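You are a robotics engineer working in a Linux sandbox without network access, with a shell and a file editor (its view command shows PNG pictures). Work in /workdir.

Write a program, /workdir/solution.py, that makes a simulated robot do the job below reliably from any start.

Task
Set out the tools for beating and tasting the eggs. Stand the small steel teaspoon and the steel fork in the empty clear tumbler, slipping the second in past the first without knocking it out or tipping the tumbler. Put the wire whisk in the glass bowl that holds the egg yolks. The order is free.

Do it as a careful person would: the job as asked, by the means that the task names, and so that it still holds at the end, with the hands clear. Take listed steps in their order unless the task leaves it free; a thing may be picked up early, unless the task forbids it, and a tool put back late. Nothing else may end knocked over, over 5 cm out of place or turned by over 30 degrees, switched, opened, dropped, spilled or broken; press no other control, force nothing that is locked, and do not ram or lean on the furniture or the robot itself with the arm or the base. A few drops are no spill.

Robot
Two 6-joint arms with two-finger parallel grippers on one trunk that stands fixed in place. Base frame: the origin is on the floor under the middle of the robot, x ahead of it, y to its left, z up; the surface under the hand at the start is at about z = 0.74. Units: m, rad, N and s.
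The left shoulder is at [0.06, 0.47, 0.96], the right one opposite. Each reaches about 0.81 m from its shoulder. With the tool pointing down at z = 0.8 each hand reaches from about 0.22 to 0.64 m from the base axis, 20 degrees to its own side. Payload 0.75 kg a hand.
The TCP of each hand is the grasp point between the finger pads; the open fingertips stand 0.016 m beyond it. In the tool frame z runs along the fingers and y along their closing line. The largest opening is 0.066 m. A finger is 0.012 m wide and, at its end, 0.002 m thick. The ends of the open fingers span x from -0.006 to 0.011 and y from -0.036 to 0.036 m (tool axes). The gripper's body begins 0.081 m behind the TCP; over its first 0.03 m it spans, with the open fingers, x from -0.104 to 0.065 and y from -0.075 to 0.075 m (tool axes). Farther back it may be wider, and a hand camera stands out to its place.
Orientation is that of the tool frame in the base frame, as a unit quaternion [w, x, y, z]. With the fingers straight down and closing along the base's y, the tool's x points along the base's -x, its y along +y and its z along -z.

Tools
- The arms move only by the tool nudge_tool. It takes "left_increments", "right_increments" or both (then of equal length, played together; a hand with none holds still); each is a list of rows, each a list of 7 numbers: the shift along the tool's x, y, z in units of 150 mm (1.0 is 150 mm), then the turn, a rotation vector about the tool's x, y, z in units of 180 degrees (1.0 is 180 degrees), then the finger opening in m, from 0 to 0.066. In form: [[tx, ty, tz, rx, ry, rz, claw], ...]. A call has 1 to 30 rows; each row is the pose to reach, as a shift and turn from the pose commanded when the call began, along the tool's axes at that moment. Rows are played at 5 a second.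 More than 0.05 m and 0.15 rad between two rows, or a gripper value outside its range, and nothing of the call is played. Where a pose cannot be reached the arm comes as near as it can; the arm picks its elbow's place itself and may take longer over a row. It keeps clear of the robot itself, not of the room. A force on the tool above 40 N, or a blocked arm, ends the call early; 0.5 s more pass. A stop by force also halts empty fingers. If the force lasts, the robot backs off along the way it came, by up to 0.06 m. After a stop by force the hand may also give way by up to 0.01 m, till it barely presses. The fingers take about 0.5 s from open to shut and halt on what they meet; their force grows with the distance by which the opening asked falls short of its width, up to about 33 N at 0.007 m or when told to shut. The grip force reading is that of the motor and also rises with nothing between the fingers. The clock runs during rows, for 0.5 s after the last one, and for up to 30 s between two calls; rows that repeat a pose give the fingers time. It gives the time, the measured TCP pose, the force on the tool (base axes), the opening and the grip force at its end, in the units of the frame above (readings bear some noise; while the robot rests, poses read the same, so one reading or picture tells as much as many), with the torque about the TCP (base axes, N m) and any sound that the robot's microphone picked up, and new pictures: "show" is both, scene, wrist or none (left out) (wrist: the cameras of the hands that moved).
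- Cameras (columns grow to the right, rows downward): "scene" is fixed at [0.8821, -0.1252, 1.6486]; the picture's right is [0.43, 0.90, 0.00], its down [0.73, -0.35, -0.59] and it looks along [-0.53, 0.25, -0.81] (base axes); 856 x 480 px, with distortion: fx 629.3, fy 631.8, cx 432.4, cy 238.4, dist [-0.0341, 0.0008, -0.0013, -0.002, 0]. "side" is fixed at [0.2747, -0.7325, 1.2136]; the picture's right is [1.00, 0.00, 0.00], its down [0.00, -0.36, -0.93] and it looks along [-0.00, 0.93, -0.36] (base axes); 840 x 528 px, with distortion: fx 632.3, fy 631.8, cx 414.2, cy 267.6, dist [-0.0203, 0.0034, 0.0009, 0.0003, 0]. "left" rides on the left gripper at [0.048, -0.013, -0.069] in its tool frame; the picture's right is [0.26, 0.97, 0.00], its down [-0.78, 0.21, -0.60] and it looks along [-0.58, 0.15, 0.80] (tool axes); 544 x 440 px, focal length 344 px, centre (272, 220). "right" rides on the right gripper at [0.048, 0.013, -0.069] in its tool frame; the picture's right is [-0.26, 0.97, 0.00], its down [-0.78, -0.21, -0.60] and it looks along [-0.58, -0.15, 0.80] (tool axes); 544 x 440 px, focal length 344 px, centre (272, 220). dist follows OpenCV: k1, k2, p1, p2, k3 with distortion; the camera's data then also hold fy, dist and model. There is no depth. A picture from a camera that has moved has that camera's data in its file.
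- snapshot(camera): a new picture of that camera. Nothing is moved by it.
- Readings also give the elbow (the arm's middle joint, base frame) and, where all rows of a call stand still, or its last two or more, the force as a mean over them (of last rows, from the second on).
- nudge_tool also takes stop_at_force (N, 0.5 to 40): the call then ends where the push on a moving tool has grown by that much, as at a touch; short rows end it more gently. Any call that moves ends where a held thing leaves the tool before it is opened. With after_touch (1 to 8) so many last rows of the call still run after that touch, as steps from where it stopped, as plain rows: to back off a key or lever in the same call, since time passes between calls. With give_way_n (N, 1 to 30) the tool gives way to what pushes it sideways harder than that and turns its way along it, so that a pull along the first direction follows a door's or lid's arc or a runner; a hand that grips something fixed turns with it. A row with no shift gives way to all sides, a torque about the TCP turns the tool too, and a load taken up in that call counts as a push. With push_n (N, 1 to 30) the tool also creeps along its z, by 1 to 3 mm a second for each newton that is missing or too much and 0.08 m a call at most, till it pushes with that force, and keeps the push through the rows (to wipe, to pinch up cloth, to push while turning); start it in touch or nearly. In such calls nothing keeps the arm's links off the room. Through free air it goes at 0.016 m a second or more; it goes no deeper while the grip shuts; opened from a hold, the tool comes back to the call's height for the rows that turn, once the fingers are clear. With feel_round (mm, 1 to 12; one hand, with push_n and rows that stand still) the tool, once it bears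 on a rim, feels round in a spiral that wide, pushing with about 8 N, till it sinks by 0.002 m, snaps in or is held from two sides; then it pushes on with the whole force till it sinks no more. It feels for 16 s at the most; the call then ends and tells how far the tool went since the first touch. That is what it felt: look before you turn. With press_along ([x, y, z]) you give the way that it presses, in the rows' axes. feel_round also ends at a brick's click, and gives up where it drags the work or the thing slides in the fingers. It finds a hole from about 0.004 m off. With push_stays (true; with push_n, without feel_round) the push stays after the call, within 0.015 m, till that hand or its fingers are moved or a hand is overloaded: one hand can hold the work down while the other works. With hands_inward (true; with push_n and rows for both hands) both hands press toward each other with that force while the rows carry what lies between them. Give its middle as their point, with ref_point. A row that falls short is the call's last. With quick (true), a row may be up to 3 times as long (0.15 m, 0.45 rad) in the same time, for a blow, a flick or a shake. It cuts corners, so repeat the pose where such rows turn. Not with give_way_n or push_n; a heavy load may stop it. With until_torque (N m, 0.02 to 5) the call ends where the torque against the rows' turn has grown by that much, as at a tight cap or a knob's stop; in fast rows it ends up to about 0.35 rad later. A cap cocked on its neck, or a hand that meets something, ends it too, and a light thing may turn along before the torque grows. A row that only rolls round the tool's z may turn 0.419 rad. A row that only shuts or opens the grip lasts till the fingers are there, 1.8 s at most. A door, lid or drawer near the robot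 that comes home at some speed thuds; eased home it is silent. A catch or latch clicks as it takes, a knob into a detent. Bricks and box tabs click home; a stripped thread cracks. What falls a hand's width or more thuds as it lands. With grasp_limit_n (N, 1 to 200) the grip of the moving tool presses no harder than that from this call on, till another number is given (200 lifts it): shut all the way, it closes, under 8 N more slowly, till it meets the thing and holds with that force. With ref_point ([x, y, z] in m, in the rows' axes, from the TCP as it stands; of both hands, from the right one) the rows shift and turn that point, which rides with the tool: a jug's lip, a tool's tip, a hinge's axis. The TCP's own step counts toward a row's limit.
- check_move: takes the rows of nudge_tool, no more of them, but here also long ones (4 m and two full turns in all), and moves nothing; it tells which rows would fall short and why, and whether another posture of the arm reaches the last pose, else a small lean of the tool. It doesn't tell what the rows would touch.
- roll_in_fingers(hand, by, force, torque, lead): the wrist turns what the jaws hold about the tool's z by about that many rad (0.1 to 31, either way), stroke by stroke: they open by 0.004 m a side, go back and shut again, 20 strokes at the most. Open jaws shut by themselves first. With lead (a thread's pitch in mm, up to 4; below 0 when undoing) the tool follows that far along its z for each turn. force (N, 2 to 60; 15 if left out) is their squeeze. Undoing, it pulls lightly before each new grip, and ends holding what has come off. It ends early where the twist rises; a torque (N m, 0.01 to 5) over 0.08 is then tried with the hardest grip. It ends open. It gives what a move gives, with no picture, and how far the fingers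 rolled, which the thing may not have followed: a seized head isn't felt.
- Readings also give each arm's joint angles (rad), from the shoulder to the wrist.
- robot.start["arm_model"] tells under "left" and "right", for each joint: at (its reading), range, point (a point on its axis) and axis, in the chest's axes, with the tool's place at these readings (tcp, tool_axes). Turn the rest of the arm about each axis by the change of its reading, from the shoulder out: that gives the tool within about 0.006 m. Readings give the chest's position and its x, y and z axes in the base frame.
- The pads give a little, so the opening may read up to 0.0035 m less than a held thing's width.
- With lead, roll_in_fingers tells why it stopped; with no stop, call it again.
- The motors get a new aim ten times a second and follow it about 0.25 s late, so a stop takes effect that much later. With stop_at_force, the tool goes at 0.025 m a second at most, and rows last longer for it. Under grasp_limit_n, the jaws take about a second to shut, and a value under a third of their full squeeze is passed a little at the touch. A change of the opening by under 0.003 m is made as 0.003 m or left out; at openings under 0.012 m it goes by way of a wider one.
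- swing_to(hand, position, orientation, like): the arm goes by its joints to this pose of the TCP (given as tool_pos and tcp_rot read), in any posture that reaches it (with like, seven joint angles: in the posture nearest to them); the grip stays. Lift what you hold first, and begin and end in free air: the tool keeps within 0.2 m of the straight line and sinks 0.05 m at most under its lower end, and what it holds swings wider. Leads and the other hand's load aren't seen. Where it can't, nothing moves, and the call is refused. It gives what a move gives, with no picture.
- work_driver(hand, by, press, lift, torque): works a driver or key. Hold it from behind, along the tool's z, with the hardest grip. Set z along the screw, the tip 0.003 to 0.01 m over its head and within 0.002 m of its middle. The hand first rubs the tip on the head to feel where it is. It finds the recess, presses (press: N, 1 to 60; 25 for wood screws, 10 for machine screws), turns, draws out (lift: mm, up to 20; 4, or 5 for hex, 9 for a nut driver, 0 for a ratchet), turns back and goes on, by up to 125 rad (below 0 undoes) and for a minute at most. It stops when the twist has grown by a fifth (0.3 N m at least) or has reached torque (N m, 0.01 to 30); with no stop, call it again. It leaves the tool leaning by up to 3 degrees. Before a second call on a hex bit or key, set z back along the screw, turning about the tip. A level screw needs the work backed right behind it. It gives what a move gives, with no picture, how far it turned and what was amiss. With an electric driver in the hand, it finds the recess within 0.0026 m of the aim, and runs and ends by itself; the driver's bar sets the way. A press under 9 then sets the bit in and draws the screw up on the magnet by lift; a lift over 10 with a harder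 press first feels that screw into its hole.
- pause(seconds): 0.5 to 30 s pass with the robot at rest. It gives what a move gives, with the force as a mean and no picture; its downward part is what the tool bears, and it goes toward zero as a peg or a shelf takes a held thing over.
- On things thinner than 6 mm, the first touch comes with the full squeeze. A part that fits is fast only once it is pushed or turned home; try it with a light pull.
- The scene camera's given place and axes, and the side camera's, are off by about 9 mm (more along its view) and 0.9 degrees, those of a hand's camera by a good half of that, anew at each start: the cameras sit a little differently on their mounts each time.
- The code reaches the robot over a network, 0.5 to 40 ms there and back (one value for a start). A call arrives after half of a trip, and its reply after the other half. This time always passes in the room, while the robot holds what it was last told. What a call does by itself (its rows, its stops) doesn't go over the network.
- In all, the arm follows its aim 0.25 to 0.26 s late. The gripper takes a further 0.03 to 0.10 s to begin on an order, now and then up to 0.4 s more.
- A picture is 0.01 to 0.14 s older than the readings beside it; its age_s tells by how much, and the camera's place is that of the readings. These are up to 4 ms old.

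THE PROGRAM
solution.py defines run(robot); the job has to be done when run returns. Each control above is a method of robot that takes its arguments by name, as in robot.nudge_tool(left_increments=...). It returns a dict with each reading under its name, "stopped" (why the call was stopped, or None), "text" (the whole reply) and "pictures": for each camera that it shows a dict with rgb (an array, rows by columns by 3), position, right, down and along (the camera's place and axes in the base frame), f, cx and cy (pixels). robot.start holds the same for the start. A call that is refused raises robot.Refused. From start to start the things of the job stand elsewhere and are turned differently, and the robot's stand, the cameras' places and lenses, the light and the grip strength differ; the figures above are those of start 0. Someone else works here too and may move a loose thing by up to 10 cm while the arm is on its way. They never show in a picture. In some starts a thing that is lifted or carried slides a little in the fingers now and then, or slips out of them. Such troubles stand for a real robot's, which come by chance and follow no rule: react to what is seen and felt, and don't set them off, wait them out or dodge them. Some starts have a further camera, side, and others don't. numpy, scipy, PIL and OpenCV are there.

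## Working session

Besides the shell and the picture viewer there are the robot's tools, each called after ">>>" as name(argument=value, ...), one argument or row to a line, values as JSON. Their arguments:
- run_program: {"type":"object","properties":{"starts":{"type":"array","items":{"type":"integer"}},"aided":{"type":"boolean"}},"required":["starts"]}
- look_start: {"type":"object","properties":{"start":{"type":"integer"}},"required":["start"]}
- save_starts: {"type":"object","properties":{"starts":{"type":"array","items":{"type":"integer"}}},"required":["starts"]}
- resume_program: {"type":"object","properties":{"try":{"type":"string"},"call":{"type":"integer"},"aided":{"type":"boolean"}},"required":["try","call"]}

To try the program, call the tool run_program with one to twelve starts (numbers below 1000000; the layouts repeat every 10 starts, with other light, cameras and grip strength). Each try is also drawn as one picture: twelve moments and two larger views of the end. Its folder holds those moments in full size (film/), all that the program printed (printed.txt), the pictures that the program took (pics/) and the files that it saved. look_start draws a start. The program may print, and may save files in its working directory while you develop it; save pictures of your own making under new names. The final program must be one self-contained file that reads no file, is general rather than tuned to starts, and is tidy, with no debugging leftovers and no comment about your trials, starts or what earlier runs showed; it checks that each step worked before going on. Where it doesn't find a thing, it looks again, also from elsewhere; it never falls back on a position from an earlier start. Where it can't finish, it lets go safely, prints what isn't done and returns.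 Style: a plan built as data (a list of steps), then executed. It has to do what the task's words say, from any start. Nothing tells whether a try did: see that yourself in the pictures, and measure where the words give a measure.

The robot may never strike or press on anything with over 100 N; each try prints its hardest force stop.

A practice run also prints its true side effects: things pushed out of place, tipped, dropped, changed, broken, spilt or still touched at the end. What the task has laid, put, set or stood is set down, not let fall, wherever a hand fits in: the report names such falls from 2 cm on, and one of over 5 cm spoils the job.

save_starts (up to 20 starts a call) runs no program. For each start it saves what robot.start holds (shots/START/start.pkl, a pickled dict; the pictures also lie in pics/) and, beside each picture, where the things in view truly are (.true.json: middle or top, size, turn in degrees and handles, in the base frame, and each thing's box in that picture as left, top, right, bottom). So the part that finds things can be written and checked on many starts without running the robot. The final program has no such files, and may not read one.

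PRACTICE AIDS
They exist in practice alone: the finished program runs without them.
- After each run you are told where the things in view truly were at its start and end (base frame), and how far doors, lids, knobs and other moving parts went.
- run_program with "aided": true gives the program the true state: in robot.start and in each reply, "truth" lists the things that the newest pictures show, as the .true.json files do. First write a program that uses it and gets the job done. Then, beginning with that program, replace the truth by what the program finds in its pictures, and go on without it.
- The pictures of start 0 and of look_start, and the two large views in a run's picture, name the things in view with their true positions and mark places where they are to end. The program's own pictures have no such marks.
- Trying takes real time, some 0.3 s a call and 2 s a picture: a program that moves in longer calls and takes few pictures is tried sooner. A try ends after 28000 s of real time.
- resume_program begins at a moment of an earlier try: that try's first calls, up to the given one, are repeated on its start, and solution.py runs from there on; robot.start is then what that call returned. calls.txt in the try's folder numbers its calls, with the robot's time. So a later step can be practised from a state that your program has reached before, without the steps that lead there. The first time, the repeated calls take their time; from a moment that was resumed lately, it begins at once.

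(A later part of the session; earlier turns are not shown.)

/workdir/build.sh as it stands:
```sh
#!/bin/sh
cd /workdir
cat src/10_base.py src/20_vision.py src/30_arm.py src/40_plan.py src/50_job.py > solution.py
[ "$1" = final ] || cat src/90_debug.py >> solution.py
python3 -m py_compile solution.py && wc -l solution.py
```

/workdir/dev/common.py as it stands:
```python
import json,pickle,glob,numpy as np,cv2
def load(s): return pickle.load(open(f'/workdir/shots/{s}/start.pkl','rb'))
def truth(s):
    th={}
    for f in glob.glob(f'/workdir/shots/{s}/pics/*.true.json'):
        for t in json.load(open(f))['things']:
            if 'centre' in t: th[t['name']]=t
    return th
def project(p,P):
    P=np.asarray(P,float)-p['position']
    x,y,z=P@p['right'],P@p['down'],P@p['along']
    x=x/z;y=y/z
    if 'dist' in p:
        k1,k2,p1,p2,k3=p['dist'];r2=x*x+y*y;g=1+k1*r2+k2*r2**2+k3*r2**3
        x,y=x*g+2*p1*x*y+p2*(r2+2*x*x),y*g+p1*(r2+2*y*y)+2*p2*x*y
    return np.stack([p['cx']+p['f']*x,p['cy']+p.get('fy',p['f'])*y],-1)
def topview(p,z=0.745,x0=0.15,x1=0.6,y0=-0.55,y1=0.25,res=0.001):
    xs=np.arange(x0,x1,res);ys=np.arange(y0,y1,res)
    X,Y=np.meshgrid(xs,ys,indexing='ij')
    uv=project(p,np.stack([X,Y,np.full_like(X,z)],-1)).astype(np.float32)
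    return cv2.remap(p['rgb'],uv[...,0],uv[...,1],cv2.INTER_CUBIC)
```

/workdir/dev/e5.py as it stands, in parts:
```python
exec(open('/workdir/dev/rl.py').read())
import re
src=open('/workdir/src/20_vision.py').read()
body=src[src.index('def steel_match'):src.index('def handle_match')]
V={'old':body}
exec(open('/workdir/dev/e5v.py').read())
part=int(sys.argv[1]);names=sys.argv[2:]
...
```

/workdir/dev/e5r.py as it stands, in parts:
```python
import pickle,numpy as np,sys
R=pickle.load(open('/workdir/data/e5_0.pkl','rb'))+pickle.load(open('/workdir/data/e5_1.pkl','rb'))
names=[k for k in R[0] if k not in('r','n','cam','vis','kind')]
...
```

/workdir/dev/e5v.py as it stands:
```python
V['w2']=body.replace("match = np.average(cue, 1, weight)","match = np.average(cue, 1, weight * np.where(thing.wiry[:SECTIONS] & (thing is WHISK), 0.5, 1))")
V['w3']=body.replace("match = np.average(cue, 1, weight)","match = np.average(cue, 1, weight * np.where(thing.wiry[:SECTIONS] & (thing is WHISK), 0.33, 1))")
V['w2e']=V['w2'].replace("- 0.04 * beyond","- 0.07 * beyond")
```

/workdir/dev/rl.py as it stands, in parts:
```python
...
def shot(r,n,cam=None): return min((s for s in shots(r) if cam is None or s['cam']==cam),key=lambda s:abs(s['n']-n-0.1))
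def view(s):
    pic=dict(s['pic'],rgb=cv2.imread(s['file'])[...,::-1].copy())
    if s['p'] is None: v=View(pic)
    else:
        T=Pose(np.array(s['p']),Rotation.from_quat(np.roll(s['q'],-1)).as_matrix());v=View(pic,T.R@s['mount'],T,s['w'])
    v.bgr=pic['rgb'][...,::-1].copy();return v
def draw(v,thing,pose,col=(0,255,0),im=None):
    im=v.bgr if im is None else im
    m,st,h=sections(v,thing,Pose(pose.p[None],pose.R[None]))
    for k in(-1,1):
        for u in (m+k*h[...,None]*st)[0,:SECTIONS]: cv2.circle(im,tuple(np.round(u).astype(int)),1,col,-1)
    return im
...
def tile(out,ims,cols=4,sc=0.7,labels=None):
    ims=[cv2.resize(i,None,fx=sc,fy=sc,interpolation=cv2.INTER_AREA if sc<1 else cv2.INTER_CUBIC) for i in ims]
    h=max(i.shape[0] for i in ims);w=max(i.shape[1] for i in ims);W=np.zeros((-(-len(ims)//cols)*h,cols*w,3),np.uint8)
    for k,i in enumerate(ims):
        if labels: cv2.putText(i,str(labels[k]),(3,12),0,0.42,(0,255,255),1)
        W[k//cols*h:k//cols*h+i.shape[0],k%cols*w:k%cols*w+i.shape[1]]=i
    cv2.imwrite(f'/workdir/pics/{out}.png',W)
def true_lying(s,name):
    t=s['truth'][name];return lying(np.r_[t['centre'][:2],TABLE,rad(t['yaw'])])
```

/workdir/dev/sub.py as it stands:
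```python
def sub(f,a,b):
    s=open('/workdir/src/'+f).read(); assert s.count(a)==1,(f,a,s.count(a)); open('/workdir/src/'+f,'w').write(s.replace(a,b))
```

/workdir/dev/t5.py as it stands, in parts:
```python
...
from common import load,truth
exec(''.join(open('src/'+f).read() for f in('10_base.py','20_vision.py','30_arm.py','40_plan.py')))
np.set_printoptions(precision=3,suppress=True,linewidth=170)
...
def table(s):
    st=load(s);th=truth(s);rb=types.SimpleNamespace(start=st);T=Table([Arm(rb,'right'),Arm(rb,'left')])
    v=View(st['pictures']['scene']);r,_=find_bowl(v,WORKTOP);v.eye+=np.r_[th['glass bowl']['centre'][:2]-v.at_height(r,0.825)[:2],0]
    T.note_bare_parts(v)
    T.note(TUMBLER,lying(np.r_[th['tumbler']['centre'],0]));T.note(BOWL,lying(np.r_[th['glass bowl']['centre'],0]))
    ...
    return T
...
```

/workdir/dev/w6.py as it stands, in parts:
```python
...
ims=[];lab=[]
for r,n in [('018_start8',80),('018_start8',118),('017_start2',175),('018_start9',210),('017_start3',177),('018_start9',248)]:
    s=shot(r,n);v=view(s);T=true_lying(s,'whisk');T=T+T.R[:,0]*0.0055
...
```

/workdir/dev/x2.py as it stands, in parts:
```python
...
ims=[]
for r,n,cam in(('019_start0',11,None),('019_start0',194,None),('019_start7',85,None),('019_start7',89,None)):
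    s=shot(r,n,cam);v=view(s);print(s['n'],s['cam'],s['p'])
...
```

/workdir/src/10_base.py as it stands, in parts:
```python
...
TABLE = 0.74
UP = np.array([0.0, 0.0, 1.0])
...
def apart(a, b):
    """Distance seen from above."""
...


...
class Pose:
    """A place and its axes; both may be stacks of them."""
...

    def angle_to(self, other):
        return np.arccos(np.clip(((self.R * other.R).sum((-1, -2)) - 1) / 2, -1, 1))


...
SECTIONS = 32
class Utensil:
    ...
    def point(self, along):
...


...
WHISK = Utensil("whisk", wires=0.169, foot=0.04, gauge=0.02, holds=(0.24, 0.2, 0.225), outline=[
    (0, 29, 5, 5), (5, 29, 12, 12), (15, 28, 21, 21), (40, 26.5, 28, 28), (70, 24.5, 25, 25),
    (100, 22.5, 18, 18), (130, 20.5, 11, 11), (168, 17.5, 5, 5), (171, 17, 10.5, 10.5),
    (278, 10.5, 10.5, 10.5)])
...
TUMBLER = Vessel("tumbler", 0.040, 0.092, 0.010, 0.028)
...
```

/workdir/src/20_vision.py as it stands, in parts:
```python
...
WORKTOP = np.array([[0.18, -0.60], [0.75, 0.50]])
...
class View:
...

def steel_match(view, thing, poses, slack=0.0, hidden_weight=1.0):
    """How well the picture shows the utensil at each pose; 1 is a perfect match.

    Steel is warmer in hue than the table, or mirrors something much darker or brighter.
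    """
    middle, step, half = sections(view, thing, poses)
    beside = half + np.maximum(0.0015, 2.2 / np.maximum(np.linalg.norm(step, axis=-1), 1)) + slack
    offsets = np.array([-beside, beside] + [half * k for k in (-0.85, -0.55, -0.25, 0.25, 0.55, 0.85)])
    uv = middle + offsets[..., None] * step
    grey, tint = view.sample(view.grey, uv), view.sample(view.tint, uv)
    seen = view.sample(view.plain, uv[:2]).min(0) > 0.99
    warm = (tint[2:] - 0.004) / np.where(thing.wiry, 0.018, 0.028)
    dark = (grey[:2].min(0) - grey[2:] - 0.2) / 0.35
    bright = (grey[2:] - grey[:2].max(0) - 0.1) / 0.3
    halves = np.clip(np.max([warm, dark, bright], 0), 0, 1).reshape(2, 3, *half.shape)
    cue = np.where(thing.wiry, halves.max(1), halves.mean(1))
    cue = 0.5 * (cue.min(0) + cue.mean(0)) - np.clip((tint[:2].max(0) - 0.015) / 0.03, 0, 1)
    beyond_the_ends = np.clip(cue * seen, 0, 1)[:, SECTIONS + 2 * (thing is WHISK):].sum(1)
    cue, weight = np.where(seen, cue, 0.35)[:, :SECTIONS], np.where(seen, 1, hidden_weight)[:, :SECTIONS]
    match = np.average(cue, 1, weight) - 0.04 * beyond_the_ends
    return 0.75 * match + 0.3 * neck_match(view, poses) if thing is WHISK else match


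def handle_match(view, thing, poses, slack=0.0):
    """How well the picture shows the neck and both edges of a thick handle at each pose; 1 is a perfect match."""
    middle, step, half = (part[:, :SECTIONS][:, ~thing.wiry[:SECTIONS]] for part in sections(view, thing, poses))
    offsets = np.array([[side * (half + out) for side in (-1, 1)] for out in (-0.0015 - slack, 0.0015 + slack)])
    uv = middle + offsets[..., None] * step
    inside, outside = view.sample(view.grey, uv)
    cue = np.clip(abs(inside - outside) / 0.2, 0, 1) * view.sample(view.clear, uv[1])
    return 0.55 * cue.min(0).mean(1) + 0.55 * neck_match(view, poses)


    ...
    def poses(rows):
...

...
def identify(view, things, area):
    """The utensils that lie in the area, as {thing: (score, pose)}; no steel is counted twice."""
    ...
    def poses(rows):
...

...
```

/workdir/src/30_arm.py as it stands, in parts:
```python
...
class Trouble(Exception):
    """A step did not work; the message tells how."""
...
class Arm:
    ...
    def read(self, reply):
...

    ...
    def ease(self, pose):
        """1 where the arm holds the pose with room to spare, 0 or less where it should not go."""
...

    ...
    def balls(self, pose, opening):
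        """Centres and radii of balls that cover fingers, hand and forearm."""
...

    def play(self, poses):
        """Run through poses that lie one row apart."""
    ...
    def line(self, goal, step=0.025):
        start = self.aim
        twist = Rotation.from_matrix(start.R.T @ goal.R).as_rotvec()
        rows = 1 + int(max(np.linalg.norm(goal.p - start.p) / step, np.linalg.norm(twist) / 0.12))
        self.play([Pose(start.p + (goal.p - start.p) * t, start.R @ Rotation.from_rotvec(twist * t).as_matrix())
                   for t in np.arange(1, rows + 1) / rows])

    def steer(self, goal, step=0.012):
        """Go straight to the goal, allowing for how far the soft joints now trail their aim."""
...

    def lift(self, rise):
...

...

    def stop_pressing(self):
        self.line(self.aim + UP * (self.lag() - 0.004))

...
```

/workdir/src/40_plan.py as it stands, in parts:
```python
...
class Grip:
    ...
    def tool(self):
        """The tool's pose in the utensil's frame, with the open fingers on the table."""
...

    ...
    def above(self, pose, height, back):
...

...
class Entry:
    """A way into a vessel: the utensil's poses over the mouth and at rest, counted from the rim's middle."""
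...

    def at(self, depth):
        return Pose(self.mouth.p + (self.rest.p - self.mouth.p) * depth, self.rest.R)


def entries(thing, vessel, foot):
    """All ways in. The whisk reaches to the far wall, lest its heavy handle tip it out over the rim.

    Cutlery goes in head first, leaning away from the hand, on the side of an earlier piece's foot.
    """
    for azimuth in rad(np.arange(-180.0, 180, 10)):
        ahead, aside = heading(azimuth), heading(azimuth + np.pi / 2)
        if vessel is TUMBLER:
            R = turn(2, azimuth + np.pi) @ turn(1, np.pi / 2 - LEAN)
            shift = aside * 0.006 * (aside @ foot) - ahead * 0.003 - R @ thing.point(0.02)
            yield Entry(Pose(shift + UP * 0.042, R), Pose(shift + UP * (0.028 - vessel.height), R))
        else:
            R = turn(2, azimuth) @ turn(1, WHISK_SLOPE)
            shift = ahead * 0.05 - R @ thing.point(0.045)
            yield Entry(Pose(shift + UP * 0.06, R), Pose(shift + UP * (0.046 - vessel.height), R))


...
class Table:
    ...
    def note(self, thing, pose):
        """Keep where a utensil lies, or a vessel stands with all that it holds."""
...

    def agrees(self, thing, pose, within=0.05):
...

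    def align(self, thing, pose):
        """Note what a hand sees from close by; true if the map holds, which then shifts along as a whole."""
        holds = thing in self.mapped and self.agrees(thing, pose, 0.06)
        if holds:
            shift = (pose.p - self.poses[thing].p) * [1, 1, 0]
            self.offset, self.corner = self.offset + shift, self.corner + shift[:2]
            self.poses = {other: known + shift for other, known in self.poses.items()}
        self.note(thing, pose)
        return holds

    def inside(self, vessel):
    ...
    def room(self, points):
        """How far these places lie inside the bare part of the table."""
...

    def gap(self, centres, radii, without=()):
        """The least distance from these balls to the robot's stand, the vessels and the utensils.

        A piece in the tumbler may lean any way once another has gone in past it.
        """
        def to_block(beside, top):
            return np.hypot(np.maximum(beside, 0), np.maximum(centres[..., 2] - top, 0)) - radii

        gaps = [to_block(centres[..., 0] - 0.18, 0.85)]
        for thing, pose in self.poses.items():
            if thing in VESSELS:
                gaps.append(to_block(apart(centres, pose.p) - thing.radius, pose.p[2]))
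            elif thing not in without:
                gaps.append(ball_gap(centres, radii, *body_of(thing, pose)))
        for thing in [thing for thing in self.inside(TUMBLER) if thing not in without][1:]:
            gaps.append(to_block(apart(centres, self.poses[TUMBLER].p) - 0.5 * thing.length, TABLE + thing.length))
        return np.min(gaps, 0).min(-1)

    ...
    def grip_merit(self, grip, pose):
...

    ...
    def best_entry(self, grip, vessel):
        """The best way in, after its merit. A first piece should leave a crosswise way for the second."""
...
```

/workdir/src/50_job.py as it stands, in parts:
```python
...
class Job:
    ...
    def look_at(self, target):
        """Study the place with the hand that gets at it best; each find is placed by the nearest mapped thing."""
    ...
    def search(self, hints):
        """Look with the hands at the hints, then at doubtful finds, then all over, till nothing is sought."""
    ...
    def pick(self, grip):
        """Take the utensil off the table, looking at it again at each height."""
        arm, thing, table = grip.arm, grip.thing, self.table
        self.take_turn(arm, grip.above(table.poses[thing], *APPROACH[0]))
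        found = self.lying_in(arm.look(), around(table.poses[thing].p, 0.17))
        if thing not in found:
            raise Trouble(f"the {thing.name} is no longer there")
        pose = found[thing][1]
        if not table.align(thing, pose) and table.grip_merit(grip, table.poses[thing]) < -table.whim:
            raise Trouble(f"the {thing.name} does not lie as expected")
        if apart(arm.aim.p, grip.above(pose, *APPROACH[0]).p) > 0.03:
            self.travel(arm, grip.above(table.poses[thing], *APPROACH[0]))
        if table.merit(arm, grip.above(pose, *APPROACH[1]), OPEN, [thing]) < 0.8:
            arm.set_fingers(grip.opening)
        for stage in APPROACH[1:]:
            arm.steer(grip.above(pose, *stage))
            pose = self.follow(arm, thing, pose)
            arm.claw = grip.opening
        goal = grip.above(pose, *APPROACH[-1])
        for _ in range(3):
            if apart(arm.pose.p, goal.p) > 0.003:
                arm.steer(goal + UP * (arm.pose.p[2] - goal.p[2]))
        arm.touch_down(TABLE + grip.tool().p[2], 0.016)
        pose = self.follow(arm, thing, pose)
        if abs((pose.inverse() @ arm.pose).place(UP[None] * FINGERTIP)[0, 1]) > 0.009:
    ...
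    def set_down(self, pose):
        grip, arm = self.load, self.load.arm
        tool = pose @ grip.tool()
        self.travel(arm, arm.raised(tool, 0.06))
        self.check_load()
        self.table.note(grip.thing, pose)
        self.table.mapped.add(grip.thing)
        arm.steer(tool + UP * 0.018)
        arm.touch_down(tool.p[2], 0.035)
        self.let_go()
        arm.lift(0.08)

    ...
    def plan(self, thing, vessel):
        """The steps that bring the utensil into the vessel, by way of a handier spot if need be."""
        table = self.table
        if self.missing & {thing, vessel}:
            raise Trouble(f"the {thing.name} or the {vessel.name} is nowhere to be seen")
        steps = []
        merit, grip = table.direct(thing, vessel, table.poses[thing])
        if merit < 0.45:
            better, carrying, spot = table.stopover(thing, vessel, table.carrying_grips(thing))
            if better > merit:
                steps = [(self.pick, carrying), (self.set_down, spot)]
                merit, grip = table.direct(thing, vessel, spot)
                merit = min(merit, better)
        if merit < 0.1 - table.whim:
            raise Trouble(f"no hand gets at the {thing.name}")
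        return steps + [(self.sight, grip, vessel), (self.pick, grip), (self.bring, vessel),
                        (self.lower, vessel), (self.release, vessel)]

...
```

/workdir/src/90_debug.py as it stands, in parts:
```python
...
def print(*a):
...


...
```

```bash
cd /workdir; export OMP_NUM_THREADS=1; rm -f pics/m1.png; python3 - <<'E'
exec(open('dev/rl.py').read())
src=open('/workdir/src/20_vision.py').read()
body=src[src.index('def steel_match'):src.index('def handle_match')]
V={};exec(open('dev/e5v.py').read());exec(V['w2e'])
R=pickle.load(open('data/e5_0.pkl','rb'))+pickle.load(open('data/e5_1.pkl','rb'))
ims=[];L=[]
miss=[(r['r'],r['n']) for r in R if r['vis']>0.85 and not r['w2e']]
print(miss)
for r,n in[('019_start8',19),('019_start0',194),('020_start26',20),('018_start9',29)]+miss[:8]:
    s=shot(r,n);v=view(s);f=identify(v,[WHISK],WORKTOP).get(WHISK)
    if f: draw(v,WHISK,f[1])
    else: draw(v,WHISK,true_lying(s,'whisk'),(0,0,255))
    ims.append(v.bgr);L.append(f"{r} {s['n']} {f and round(f[0],2)}")
tile('m1',ims,4,0.7,L)
E
```

```text
[('018_start4', 6), ('018_start4', 16), ('018_start4', 19), ('018_start7', 8), ('018_start7', 10), ('018_start7', 17), ('018_start7', 32), ('019_start7', 16), ('019_start7', 91), ('020_start25', 140), ('020_start27', 16), ('018_start6', 99), ('019_start4', 48), ('020_start23', 89), ('020_start26', 24), ('020_start26', 28), ('020_start26', 99), ('020_start26', 122), ('020_start26', 124)]
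```

View /workdir/pics/m1.png

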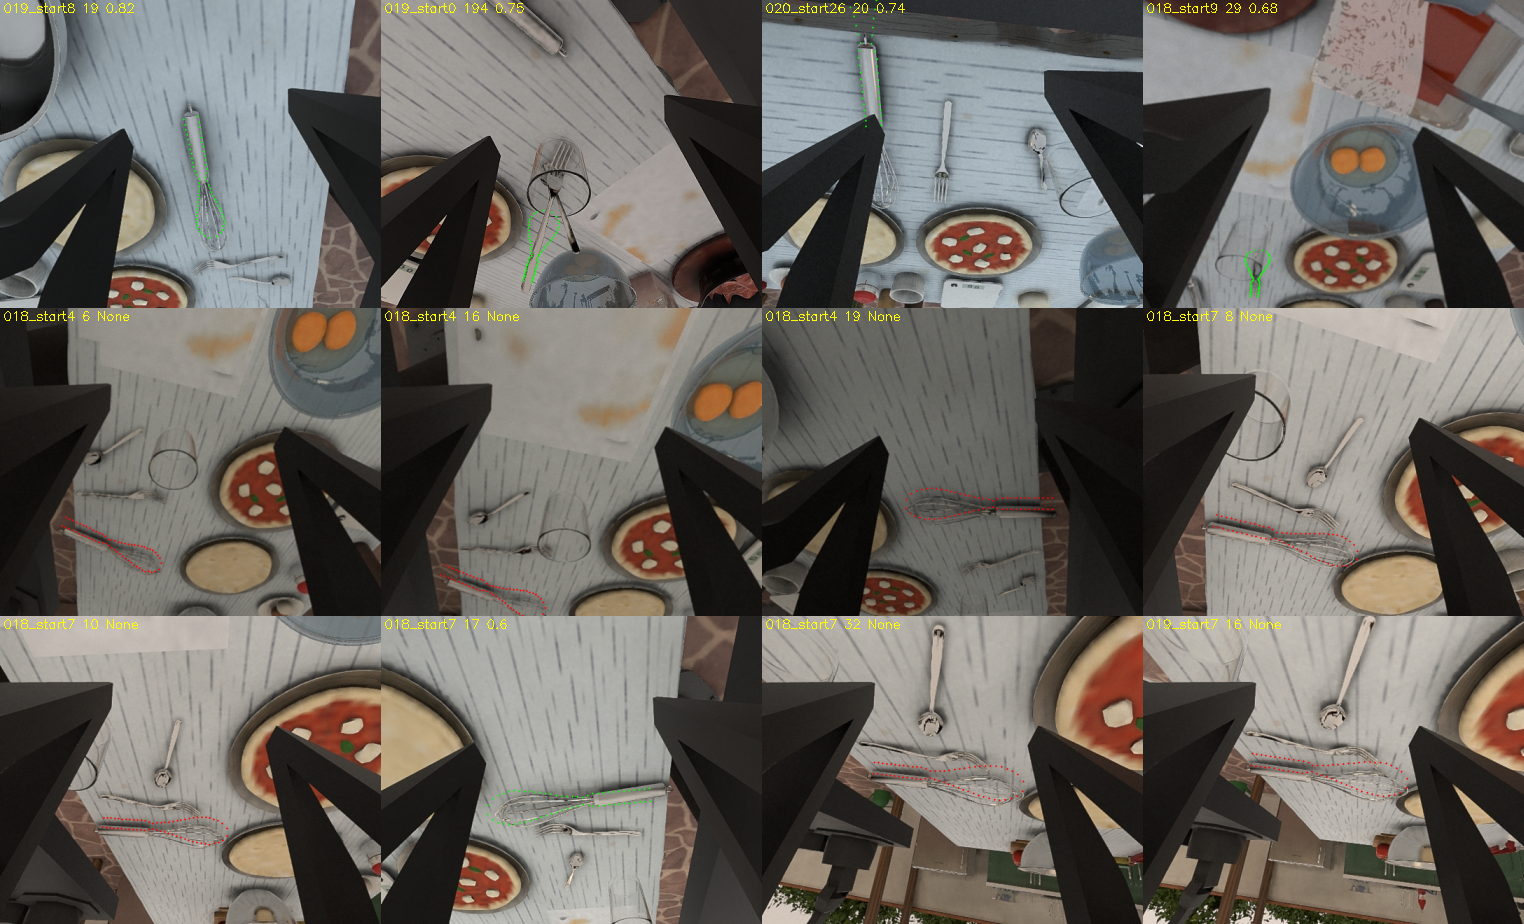

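```bash
cd /workdir; python3 - <<'E'
import re,glob,numpy as np
L=[]
for f in sorted(glob.glob('runs/0[12][089]_start*/trace.txt')):
    if f[5:8] not in('018','019','020'): continue
    cur=None
    for l in open(f):
        m=re.search(r'\] +(pick|set_down|sight|bring|lower|release|survey|attempt)\(',l)
        if m: cur=m.group(1)
        m=re.search(r'steer p=\[(.*?)\] lag=\[(.*?)\].*F=\[(.*?)\]',l)
        if m and cur in('pick','set_down','sight'):
            lag=[float(x) for x in m.group(2).split()];F=[float(x) for x in m.group(3).split(',')]
            L.append((lag[2],F[2],cur,f[5:16],l.split()[0],float(m.group(1).split()[2]),np.hypot(*lag[:2])))
a=np.array([l[0] for l in L]);print(len(a),np.percentile(a,[0,5,50,90,97,99]))
for l in sorted(L,reverse=True)[:16]: print(l)
E
```

```text
387 [-17.    -2.7    6.     9.    11.42  29.56]
(35.0, 21.1, 'pick', '020_start27', '[138', 0.8, np.float64(18.973665961010276))
(35.0, 21.1, 'pick', '020_start27', '[137', 0.8, np.float64(16.55294535724685))
(34.0, 20.0, 'pick', '020_start27', '[136', 0.799, np.float64(14.422205101855956))
(33.0, 23.8, 'pick', '020_start27', '[134', 0.798, np.float64(8.246211251235321))
(29.0, 35.3, 'pick', '018_start8/', '[84', 0.789, np.float64(20.518284528683193))
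(19.0, 12.3, 'pick', '019_start7/', '[142', 0.783, np.float64(8.06225774829855))
(18.0, 12.2, 'pick', '018_start7/', '[144', 0.786, np.float64(3.1622776601683795))
(15.0, 20.0, 'set_down', '019_start7/', '[153', 0.788, np.float64(3.605551275463989))
(13.0, 22.2, 'set_down', '019_start7/', '[190', 0.786, np.float64(2.0))
(12.0, 19.6, 'set_down', '019_start7/', '[165', 0.786, np.float64(2.8284271247461903))
(12.0, 18.0, 'set_down', '019_start7/', '[159', 0.786, np.float64(4.123105625617661))
(12.0, 6.4, 'pick', '020_start22', '[192', 0.804, np.float64(1.4142135623730951))
(11.0, 16.9, 'set_down', '019_start7/', '[184', 0.786, np.float64(2.0))
(11.0, 6.8, 'pick', '020_start22', '[116', 0.82, np.float64(2.23606797749979))
(11.0, 6.5, 'pick', '020_start22', '[177', 0.811, np.float64(0.0))
(11.0, 6.2, 'pick', '020_start22', '[194', 0.776, np.float64(1.0))
```

```bash
cd /workdir; export OMP_NUM_THREADS=1; python3 - <<'E'
import sys; sys.path.insert(0,'dev')
from sub import sub
sub('40_plan.py','''    def at(self, depth):
        return Pose(self.mouth.p + (self.rest.p - self.mouth.p) * depth, self.rest.R)''',
'''    def at(self, depth):
        """The way leads straight down at first, and ahead only near the floor."""
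        return self.mouth + (self.rest.p - self.mouth.p) * np.power(depth, [6, 6, 1])''')
sub('40_plan.py','''            shift = ahead * 0.05 - R @ thing.point(0.045)
            yield Entry(Pose(shift + UP * 0.06, R), Pose(shift + UP * (0.046 - vessel.height), R))''',
'''            head = Pose(-R @ thing.point(0.045), R)
            yield Entry(head + (ahead * 0.023 + UP * 0.06), head + (ahead * 0.048 + UP * (0.046 - vessel.height)))''')
sub('40_plan.py','''        A piece in the tumbler may lean any way once another has gone in past it.
''','''        A piece in the tumbler may lean any way once another has gone in past it; it gets twice the room.
''')
sub('40_plan.py','''            gaps.append(to_block(apart(centres, self.poses[TUMBLER].p) - 0.5 * thing.length, TABLE + thing.length))''',
'''            beside = apart(centres, self.poses[TUMBLER].p) - 0.5 * thing.length
            gaps.append(to_block(beside, TABLE + thing.length) / 2)''')
sub('20_vision.py','''    cue, weight = np.where(seen, cue, 0.35)[:, :SECTIONS], np.where(seen, 1, hidden_weight)[:, :SECTIONS]
    match = np.average(cue, 1, weight) - 0.04 * beyond_the_ends''',
'''    weight = np.where(seen, 1, hidden_weight) * np.where(thing.wiry & (thing is WHISK), 0.5, 1)
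    match = np.average(np.where(seen, cue, 0.35)[:, :SECTIONS], 1, weight[:, :SECTIONS]) - 0.04 * beyond_the_ends''')
sub('10_base.py','''    def angle_to(self, other):''','''    def steps_to(self, goal, count):
        """So many poses along the straight way to the goal, which is the last."""
        twist = Rotation.from_matrix(self.R.T @ goal.R).as_rotvec()
        return [Pose(self.p + (goal.p - self.p) * t, self.R @ Rotation.from_rotvec(twist * t).as_matrix())
                for t in np.arange(1, count + 1) / count]

    def angle_to(self, other):''')
sub('30_arm.py','''        start = self.aim
        twist = Rotation.from_matrix(start.R.T @ goal.R).as_rotvec()
        rows = 1 + int(max(np.linalg.norm(goal.p - start.p) / step, np.linalg.norm(twist) / 0.12))
        self.play([Pose(start.p + (goal.p - start.p) * t, start.R @ Rotation.from_rotvec(twist * t).as_matrix())
                   for t in np.arange(1, rows + 1) / rows])
''','''        rows = 1 + int(max(np.linalg.norm(goal.p - self.aim.p) / step, self.aim.angle_to(goal) / 0.12))
        self.play(self.aim.steps_to(goal, rows))
''')
sub('30_arm.py','''    def stop_pressing(self):''','''    def come_down(self, goal):
        """Steer down to the goal in short moves, and go back up if something holds the hand up."""
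        for pose in self.pose.steps_to(goal, 1 + int(abs(self.pose.p[2] - goal.p[2]) / 0.016)):
            self.steer(pose)
            if self.lag() > 0.016:
                self.lift(0.1)
                raise Trouble(f"something is in the way of the {self.name} hand")

    def stop_pressing(self):''')
sub('50_job.py','''        if not table.align(thing, pose) and table.grip_merit(grip, table.poses[thing]) < -table.whim:
''','''        table.align(thing, pose)
        if table.grip_merit(grip, table.poses[thing]) < -0.1 - table.whim:
''')
sub('50_job.py','''            arm.steer(grip.above(pose, *stage))
''','''            arm.come_down(grip.above(pose, *stage))
''')
sub('50_job.py','''        arm.steer(tool + UP * 0.018)
''','''        arm.come_down(tool + UP * 0.018)
''')
sub('40_plan.py','''        """Note what a hand sees from close by; true if the map holds, which then shifts along as a whole."""
        holds = thing in self.mapped and self.agrees(thing, pose, 0.06)
        if holds:
''','''        """Note what a hand sees from close by. If the map holds, it shifts along as a whole."""
        if thing in self.mapped and self.agrees(thing, pose, 0.06):
''')
sub('40_plan.py','''        self.note(thing, pose)
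        return holds
''','''        self.note(thing, pose)
''')
E
./build.sh; cat dev/t5.py | head -50; timeout 550 python3 dev/t5.py n 0 1 2 3 4 5 6 7 8 9 2>&1 | cut -c1-220
```

```text
1545 solution.py
import sys,time,pickle,types;sys.path.insert(0,'dev')
from common import load,truth
exec(''.join(open('src/'+f).read() for f in('10_base.py','20_vision.py','30_arm.py','40_plan.py')))
np.set_printoptions(precision=3,suppress=True,linewidth=170)
G=lambda g:f"{g.arm.name} s={g.along} a={np.degrees(g.pitch):.0f} r={np.degrees(g.roll):.0f} k={np.degrees(g.skew):.0f}"
def table(s):
    st=load(s);th=truth(s);rb=types.SimpleNamespace(start=st);T=Table([Arm(rb,'right'),Arm(rb,'left')])
    v=View(st['pictures']['scene']);r,_=find_bowl(v,WORKTOP);v.eye+=np.r_[th['glass bowl']['centre'][:2]-v.at_height(r,0.825)[:2],0]
    T.note_bare_parts(v)
    T.note(TUMBLER,lying(np.r_[th['tumbler']['centre'],0]));T.note(BOWL,lying(np.r_[th['glass bowl']['centre'],0]))
    for U in UTENSILS: T.note(U,lying(np.r_[th[U.name]['centre'][:2],0.74,rad(th[U.name]['yaw'])]))
    return T
def plan(T,U,V):
    try:
        m,g=T.direct(U,V,T.poses[U]);line=f'direct {m:.2f} '
        if m<0.45:
            m2,g2,sp=T.stopover(U,V,T.carrying_grips(U))
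            if m2>m:
                m,g=T.direct(U,V,sp);line+=f'-> relay {m2:.2f} {G(g2)} to {sp.p[:2]} {np.degrees(bearing(sp.R[:,0])):.0f} direct {m:.2f} ';m=min(m,m2)
        e=T.best_entry(g,V)[1];az=bearing(e.rest.R[:,0])+(np.pi if V is TUMBLER else 0)
        return m,az,line+G(g)+f' az {np.degrees(wrap(az)):.0f} em {T.entry_merit(g,V,e):.2f}'
    except Trouble as t: return -9,0,str(t)
def put(T,U,V,az):
    T.placed[U]=V
    if V is TUMBLER: R=turn(2,az+np.pi)@turn(1,rad(57));T.poses[U]=Pose(T.poses[V].p-UP*0.08-heading(az)*0.022-R@U.point(0.0),R)
    else: R=turn(2,az)@turn(1,rad(20));T.poses[U]=Pose(T.poses[V].p-UP*0.04+heading(az)*0.05-R@U.point(0.045),R)
GO=((TEASPOON,TUMBLER),(FORK,TUMBLER),(WHISK,BOWL))
if __name__=='__main__':
  mode=sys.argv[1];rng=np.random.default_rng(1)
  for s in map(int,sys.argv[2:]):
    T=table(s)
    for U,V in (GO if mode!='rev' else (GO[1],GO[0])):
        if mode=='move':
            keep=T.poses[U];ms=[]
            while len(ms)<8:
                p=Pose(keep.p+heading(rng.uniform(0,7))*rng.uniform(0.04,0.1),keep.R);c,r=body_of(U,p)
                if T.gap(c+[1,0,0]*np.array([0]),r,[U])<0.008 or T.room(c[3:-3]).min()<0.005: continue
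                T.poses[U]=p;m,_,l=plan(T,U,V);ms.append(round(m,2))
                if m<0.1: print('    ',s,U.name,p.p[:2],round(np.degrees(bearing(p.R[:,0]))),l[:100])
            T.poses[U]=keep;print(s,U.name,sorted(map(float,ms)),flush=True)
        m,az,l=plan(T,U,V)
        if mode!='move': print(s,U.name[:5],f'{m:.2f}',l,flush=True)
        put(T,U,V,az)
0 teasp 0.96 direct 0.96 right s=0.113 a=12 r=0 k=0 az 20 em 0.99
0 fork 0.84 direct 0.84 right s=0.159 a=2 r=0 k=0 az 100 em 0.84
0 whisk 0.89 direct -2.23 -> relay 0.89 right s=0.2 a=0 r=0 k=0 to [ 0.355 -0.225] -60 direct 0.89 left s=0.24 a=32 r=0 k=0 az 0 em 1.00
1 teasp 0.96 direct 0.96 right s=0.113 a=12 r=0 k=0 az 10 em 1.00
1 fork 0.88 direct 0.88 right s=0.159 a=2 r=0 k=0 az 100 em 0.88
1 whisk 0.31 direct -3.80 -> relay 0.31 right s=0.2 a=12 r=0 k=0 to [ 0.38  -0.225] -45 direct 0.40 left s=0.24 a=32 r=0 k=0 az 0 em 1.00
2 teasp 0.94 direct 0.12 -> relay 0.94 right s=0.056 a=0 r=0 k=0 to [ 0.43 -0.1 ] 105 direct 0.94 right s=0.113 a=22 r=0 k=0 az 10 em 1.00
2 fork 0.88 direct 0.88 right s=0.159 a=2 r=0 k=0 az 100 em 0.88
2 whisk 0.32 direct -2.43 -> relay 0.32 right s=0.2 a=12 r=0 k=0 to [ 0.33 -0.25] -75 direct 0.32 left s=0.24 a=32 r=0 k=0 az 0 em 1.00
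3 teasp 0.64 direct 0.64 right s=0.113 a=2 r=0 k=0 az 100 em 0.85
3 fork 0.94 direct 0.37 -> relay 0.94 right s=0.105 a=12 r=0 k=0 to [ 0.355 -0.075] -45 direct 0.94 left s=0.159 a=22 r=0 k=0 az 10 em 1.00
3 whisk 0.94 direct -7.15 -> relay 0.94 right s=0.2 a=-12 r=0 k=0 to [ 0.355 -0.2  ] -60 direct 0.94 left s=0.24 a=22 r=0 k=0 az 0 em 1.00
4 teasp 0.96 direct -0.75 -> relay 0.96 left s=0.068 a=12 r=12 k=0 to [0.305 0.   ] -75 direct 0.96 left s=0.113 a=12 r=0 k=0 az -10 em 1.00
4 fork 0.92 direct 0.20 -> relay 0.92 right s=0.105 a=12 r=0 k=0 to [ 0.355 -0.15 ] 15 direct 0.92 right s=0.159 a=2 r=0 k=0 az 80 em 0.92
4 whisk 0.48 direct -3.35 -> relay 0.48 right s=0.2 a=0 r=-12 k=0 to [ 0.355 -0.25 ] -60 direct 0.48 left s=0.24 a=32 r=0 k=0 az 0 em 1.00
5 teasp 0.89 direct 0.89 right s=0.113 a=32 r=0 k=0 az 20 em 0.99
5 fork 0.87 direct 0.87 right s=0.159 a=2 r=0 k=0 az 110 em 0.87
5 whisk 0.30 direct -2.86 -> relay 0.30 right s=0.2 a=0 r=0 k=0 to [ 0.305 -0.225] -75 direct 0.30 left s=0.24 a=22 r=0 k=0 az 0 em 1.00
6 teasp 0.96 direct -0.24 -> relay 0.96 right s=0.085 a=0 r=-12 k=0 to [ 0.33  -0.025] 150 direct 0.96 right s=0.113 a=12 r=0 k=0 az 10 em 1.00
6 fork 0.88 direct 0.88 right s=0.159 a=12 r=0 k=0 az 100 em 0.88
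6 whisk 0.30 direct -2.86 -> relay 0.30 right s=0.2 a=0 r=0 k=0 to [ 0.38  -0.125] -30 direct 0.32 left s=0.24 a=12 r=0 k=10 az 0 em 1.00
7 teasp 0.89 direct 0.89 left s=0.113 a=32 r=0 k=0 az 10 em 1.00
7 fork 0.88 direct 0.88 right s=0.159 a=2 r=0 k=0 az 100 em 0.88
7 whisk 0.43 direct -2.86 -> relay 0.43 right s=0.2 a=-25 r=0 k=0 to [ 0.43 -0.1 ] -105 direct 0.43 left s=0.24 a=32 r=0 k=0 az 0 em 1.00
8 teasp 0.96 direct -0.19 -> relay 0.96 right s=0.068 a=12 r=-12 k=0 to [ 0.355 -0.225] 120 direct 0.96 right s=0.113 a=12 r=0 k=0 az 20 em 0.99
8 fork 0.84 direct 0.84 right s=0.159 a=2 r=0 k=0 az 100 em 0.84
8 whisk 0.66 direct -13.44 -> relay 0.66 right s=0.2 a=12 r=0 k=0 to [ 0.405 -0.2  ] -45 direct 0.66 left s=0.24 a=32 r=0 k=0 az 0 em 1.00
9 teasp 0.57 direct 0.57 right s=0.113 a=2 r=0 k=0 az 20 em 0.96
9 fork 0.93 direct -0.18 -> relay 0.93 right s=0.105 a=12 r=12 k=0 to [ 0.33  -0.125] -60 direct 0.93 left s=0.159 a=12 r=0 k=0 az -70 em 0.93
9 whisk 0.84 direct -2.44 -> relay 0.84 right s=0.2 a=12 r=0 k=0 to [ 0.355 -0.225] -60 direct 0.84 left s=0.24 a=32 r=0 k=0 az 0 em 1.00
```

```bash
cd /workdir; export OMP_NUM_THREADS=1; sed -i "s/for U,V in (GO if mode!='rev' else (GO\[1\],GO\[0\])):/for U,V in {'rev':(GO[1],GO[0]),'wf':(GO[2],GO[0],GO[1])}.get(mode,GO):/" dev/t5.py; python3 - <<'E'
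s=open('dev/t5.py').read()
s=s.replace("        e=T.best_entry(g,V)[1]","        P=sp if 'relay' in line else T.poses[U];tl=P@g.tool();line+=f'[ease {g.arm.ease(tl):.2f} gap {1000*T.gap(*g.arm.balls(tl,g.opening),[U]):.0f}] '\n        e=T.best_entry(g,V)[1]")
open('dev/t5.py','w').write(s)
E
timeout 280 python3 dev/t5.py wf 0 1 2 3 4 5 6 7 8 9 2>&1 | cut -c1-220 > /tmp/wf.txt & timeout 280 python3 dev/t5.py n 0 1 2 3 4 5 6 7 8 9 2>&1 | grep whisk | cut -c1-220; wait; echo; cat /tmp/wf.txt
```

```text
0 whisk 0.89 direct -2.23 -> relay 0.89 right s=0.2 a=0 r=0 k=0 to [ 0.355 -0.225] -60 direct 0.89 [ease 1.00 gap 24] left s=0.24 a=32 r=0 k=0 az 0 em 1.00
1 whisk 0.31 direct -3.80 -> relay 0.31 right s=0.2 a=12 r=0 k=0 to [ 0.38  -0.225] -45 direct 0.40 [ease 0.51 gap 17] left s=0.24 a=32 r=0 k=0 az 0 em 1.00
2 whisk 0.32 direct -2.43 -> relay 0.32 right s=0.2 a=12 r=0 k=0 to [ 0.33 -0.25] -75 direct 0.32 [ease 0.88 gap 14] left s=0.24 a=32 r=0 k=0 az 0 em 1.00
3 whisk 0.94 direct -7.15 -> relay 0.94 right s=0.2 a=-12 r=0 k=0 to [ 0.355 -0.2  ] -60 direct 0.94 [ease 0.99 gap 32] left s=0.24 a=22 r=0 k=0 az 0 em 1.00
4 whisk 0.48 direct -3.35 -> relay 0.48 right s=0.2 a=0 r=-12 k=0 to [ 0.355 -0.25 ] -60 direct 0.48 [ease 0.59 gap 24] left s=0.24 a=32 r=0 k=0 az 0 em 1.00
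5 whisk 0.30 direct -2.86 -> relay 0.30 right s=0.2 a=0 r=0 k=0 to [ 0.305 -0.225] -75 direct 0.30 [ease 0.87 gap 11] left s=0.24 a=22 r=0 k=0 az 0 em 1.00
6 whisk 0.30 direct -2.86 -> relay 0.30 right s=0.2 a=0 r=0 k=0 to [ 0.38  -0.125] -30 direct 0.32 [ease 0.70 gap 13] left s=0.24 a=12 r=0 k=10 az 0 em 1.00
7 whisk 0.43 direct -2.86 -> relay 0.43 right s=0.2 a=-25 r=0 k=0 to [ 0.43 -0.1 ] -105 direct 0.43 [ease 0.77 gap 15] left s=0.24 a=32 r=0 k=0 az 0 em 1.00
8 whisk 0.66 direct -13.44 -> relay 0.66 right s=0.2 a=12 r=0 k=0 to [ 0.405 -0.2  ] -45 direct 0.66 [ease 0.95 gap 19] left s=0.24 a=32 r=0 k=0 az 0 em 1.00
9 whisk 0.84 direct -2.44 -> relay 0.84 right s=0.2 a=12 r=0 k=0 to [ 0.355 -0.225] -60 direct 0.84 [ease 1.00 gap 24] left s=0.24 a=32 r=0 k=0 az 0 em 1.00

0 whisk 0.48 direct -2.23 -> relay 0.48 right s=0.2 a=0 r=0 k=0 to [ 0.355 -0.25 ] -60 direct 0.48 [ease 0.58 gap 22] left s=0.24 a=32 r=0 k=0 az 0 em 1.00
0 teasp 0.96 direct 0.96 [ease 1.00 gap 27] right s=0.113 a=12 r=0 k=0 az 20 em 0.99
0 fork 0.84 direct 0.84 [ease 1.00 gap 34] right s=0.159 a=2 r=0 k=0 az 100 em 0.84
1 whisk 0.59 direct -3.80 -> relay 0.59 right s=0.2 a=25 r=0 k=0 to [0.28 0.2 ] 90 direct 0.80 [ease 1.00 gap 21] left s=0.24 a=2 r=0 k=0 az -10 em 0.91
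1 teasp 0.96 direct 0.96 [ease 1.00 gap 28] right s=0.113 a=12 r=0 k=0 az 10 em 1.00
1 fork 0.88 direct 0.88 [ease 1.00 gap 85] right s=0.159 a=12 r=0 k=0 az 100 em 0.88
2 whisk 0.43 direct -2.43 -> relay 0.43 right s=0.2 a=0 r=0 k=0 to [ 0.43  -0.175] -90 direct 0.46 [ease 0.86 gap 27] left s=0.24 a=32 r=0 k=10 az 0 em 1.00
2 teasp 0.94 direct 0.12 -> relay 0.94 right s=0.056 a=0 r=0 k=0 to [ 0.43 -0.1 ] 105 direct 0.94 [ease 1.00 gap 46] right s=0.113 a=22 r=0 k=0 az 10 em 1.00
2 fork 0.88 direct 0.88 [ease 1.00 gap 97] right s=0.159 a=12 r=0 k=0 az 100 em 0.88
3 whisk 0.82 direct -7.15 -> relay 0.82 right s=0.2 a=-12 r=0 k=0 to [ 0.355 -0.225] -60 direct 0.82 [ease 1.00 gap 23] left s=0.24 a=32 r=0 k=0 az 0 em 1.00
3 teasp 0.64 direct 0.64 [ease 1.00 gap 19] right s=0.113 a=2 r=0 k=0 az 100 em 0.85
3 fork 0.94 direct 0.37 -> relay 0.94 right s=0.105 a=12 r=0 k=0 to [ 0.355 -0.075] -45 direct 0.94 [ease 1.00 gap 40] left s=0.159 a=22 r=0 k=0 az 10 em 1.00
4 whisk -0.51 direct -3.35 -> relay -0.51 right s=0.2 a=0 r=-12 k=0 to [ 0.355 -0.275] -60 direct -0.51 [ease -0.40 gap 17] left s=0.24 a=32 r=0 k=0 az 0 em 1.00
4 teasp 0.96 direct -0.75 -> relay 0.96 left s=0.068 a=12 r=12 k=0 to [0.305 0.   ] -75 direct 0.96 [ease 1.00 gap 23] left s=0.113 a=12 r=0 k=0 az -10 em 1.00
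4 fork 0.92 direct 0.20 -> relay 0.92 right s=0.105 a=12 r=0 k=0 to [ 0.355 -0.15 ] 15 direct 0.92 [ease 1.00 gap 46] right s=0.159 a=2 r=0 k=0 az 80 em 0.92
5 whisk -0.07 direct -2.86 -> relay -0.07 right s=0.2 a=0 r=12 k=0 to [ 0.48  -0.075] -75 direct -0.07 [ease 0.87 gap 3] left s=0.24 a=12 r=0 k=0 az 0 em 1.00
5 teasp 0.89 direct 0.89 [ease 1.00 gap 27] right s=0.113 a=32 r=0 k=0 az 20 em 0.99
5 fork 0.87 direct 0.87 [ease 1.00 gap 109] right s=0.159 a=2 r=0 k=0 az 110 em 0.87
6 whisk 0.32 direct -2.86 -> relay 0.32 right s=0.225 a=-12 r=-12 k=0 to [0.305 0.1  ] 75 direct 0.58 [ease 1.00 gap 17] left s=0.24 a=2 r=0 k=0 az 0 em 0.91
6 teasp 0.96 direct -0.24 -> relay 0.96 right s=0.068 a=-12 r=0 k=0 to [ 0.355 -0.2  ] -165 direct 0.96 [ease 1.00 gap 32] right s=0.113 a=12 r=0 k=0 az 10 em 1.00
6 fork 0.88 direct 0.88 [ease 1.00 gap 62] right s=0.159 a=12 r=0 k=0 az 100 em 0.88
7 whisk 0.24 direct -2.86 -> relay 0.24 right s=0.2 a=0 r=0 k=0 to [ 0.28  -0.275] -90 direct 0.24 [ease 0.35 gap 20] left s=0.24 a=32 r=0 k=0 az 0 em 1.00
7 teasp 0.89 direct 0.89 [ease 1.00 gap 42] left s=0.113 a=32 r=0 k=0 az 10 em 1.00
7 fork 0.88 direct 0.88 [ease 1.00 gap 47] right s=0.159 a=2 r=0 k=0 az 100 em 0.88
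8 whisk 0.57 direct -13.44 -> relay 0.57 right s=0.2 a=12 r=0 k=0 to [ 0.33 -0.25] -75 direct 0.62 [ease 0.87 gap 19] left s=0.24 a=32 r=0 k=0 az 0 em 1.00
8 teasp 0.96 direct -0.19 -> relay 0.96 right s=0.068 a=12 r=-12 k=0 to [ 0.405 -0.2  ] 165 direct 0.96 [ease 1.00 gap 52] right s=0.113 a=12 r=0 k=0 az 20 em 0.99
8 fork 0.84 direct 0.84 [ease 1.00 gap 63] right s=0.159 a=2 r=0 k=0 az 100 em 0.84
9 whisk 0.94 direct -2.44 -> relay 0.94 right s=0.2 a=12 r=0 k=0 to [ 0.305 -0.2  ] -90 direct 0.94 [ease 1.00 gap 46] left s=0.24 a=22 r=0 k=0 az 0 em 1.00
9 teasp 0.57 direct 0.57 [ease 1.00 gap 22] right s=0.113 a=2 r=0 k=0 az 20 em 0.96
9 fork 0.93 direct -0.18 -> relay 0.93 right s=0.105 a=12 r=12 k=0 to [ 0.33  -0.125] -75 direct 0.93 [ease 1.00 gap 37] left s=0.159 a=12 r=0 k=0 az -70 em 0.93
```

```bash
cd /workdir; python3 - <<'E'
import sys; sys.path.insert(0,'dev')
from sub import sub
sub('50_job.py','if better > merit:','if better > merit + 0.12 or merit < 0.1:')
E
cat > dev/an.py <<'E'
import sys,re,glob,numpy as np
for d in sorted(glob.glob(f'/workdir/runs/{sys.argv[1]}*')):
    out=[];cur=None;first={};last={};step=None;n_pick=0;n_look=0
    for l in open(d+'/trace.txt'):
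        n=l.split()[0][1:]
        m=re.search(r'\] +(pick|set_down|sight|bring|lower|release|survey)\((.*)',l)
        if m:
            step=m.group(1)
            if step=='pick': cur=m.group(2).split()[1];n_pick+=1
        n_look+='look_at(' in l
        m=re.search(r'TRUE (\w+)[ a-z]* \[(.*?)\] yaw (\S+) tilt (\S+)',l)
        if m:
            k=m.group(1);p=np.array(eval(m.group(2)));tilt=float(m.group(4)) if m.group(4)!='None' else 0
            if k in last:
                dp=np.linalg.norm(p-last[k][0])*1000
                own=k==cur and step not in('sight','survey')
                if k in('tumbler','glass') or (not own and not(step in('lower','release') and k!='whisk' and cur!='whisk') and dp>5): out.append(f"{n}:{step}/{cur[:2] if cur else ''} {k[:3]} {dp:.0f}mm t{tilt:.0f}")
                if own and last[k][0][2]-p[2]>0.03 and step in('release',): out.append(f'{n}:FALL {k}')
            last[k]=(p,tilt,m.group(3));first.setdefault(k,p)
        if 'SOUND' in l: out.append(f'{n}:SOUND')
    w,b=last['whisk'],last['glass'];y=np.radians(float(w[2]));dd=w[0]-b[0]
    print(d[-12:],f"picks {n_pick} looks {n_look} whisk {1000*(dd[0]*np.cos(y)+dd[1]*np.sin(y)):.0f} z{w[0][2]} t{w[1]:.0f} |",'; '.join(out[:14]))
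E
python3 dev/an.py 020; ./build.sh
```

```text
/020_start20 picks 4 looks 2 whisk -51 z0.827 t22 | 16:pick/te for 56mm t0; 17:pick/te for 17mm t0; 157:lower/wh gla 5mm t0; 158:lower/wh gla 4mm t0
/020_start22 picks 6 looks 29 whisk -52 z0.827 t22 | 254:lower/wh gla 6mm t6; 255:lower/wh gla 7mm t0
/020_start23 picks 4 looks 3 whisk -51 z0.827 t22 | 160:lower/wh gla 6mm t0
/020_start25 picks 6 looks 4 whisk -45 z0.839 t7 | 
/020_start26 picks 9 looks 11 whisk -54 z0.825 t26 | 82:pick/te tum 6mm t0; 302:lower/wh gla 3mm t0; 303:lower/wh gla 7mm t0
/020_start27 picks 8 looks 6 whisk -55 z0.825 t29 | 134:pick/wh tea 20mm t58; 134:pick/wh for 41mm t74; 136:pick/wh for 6mm t70; 140:pick/wh tea 7mm t70; 140:pick/wh for 5mm t63
1545 solution.py
```

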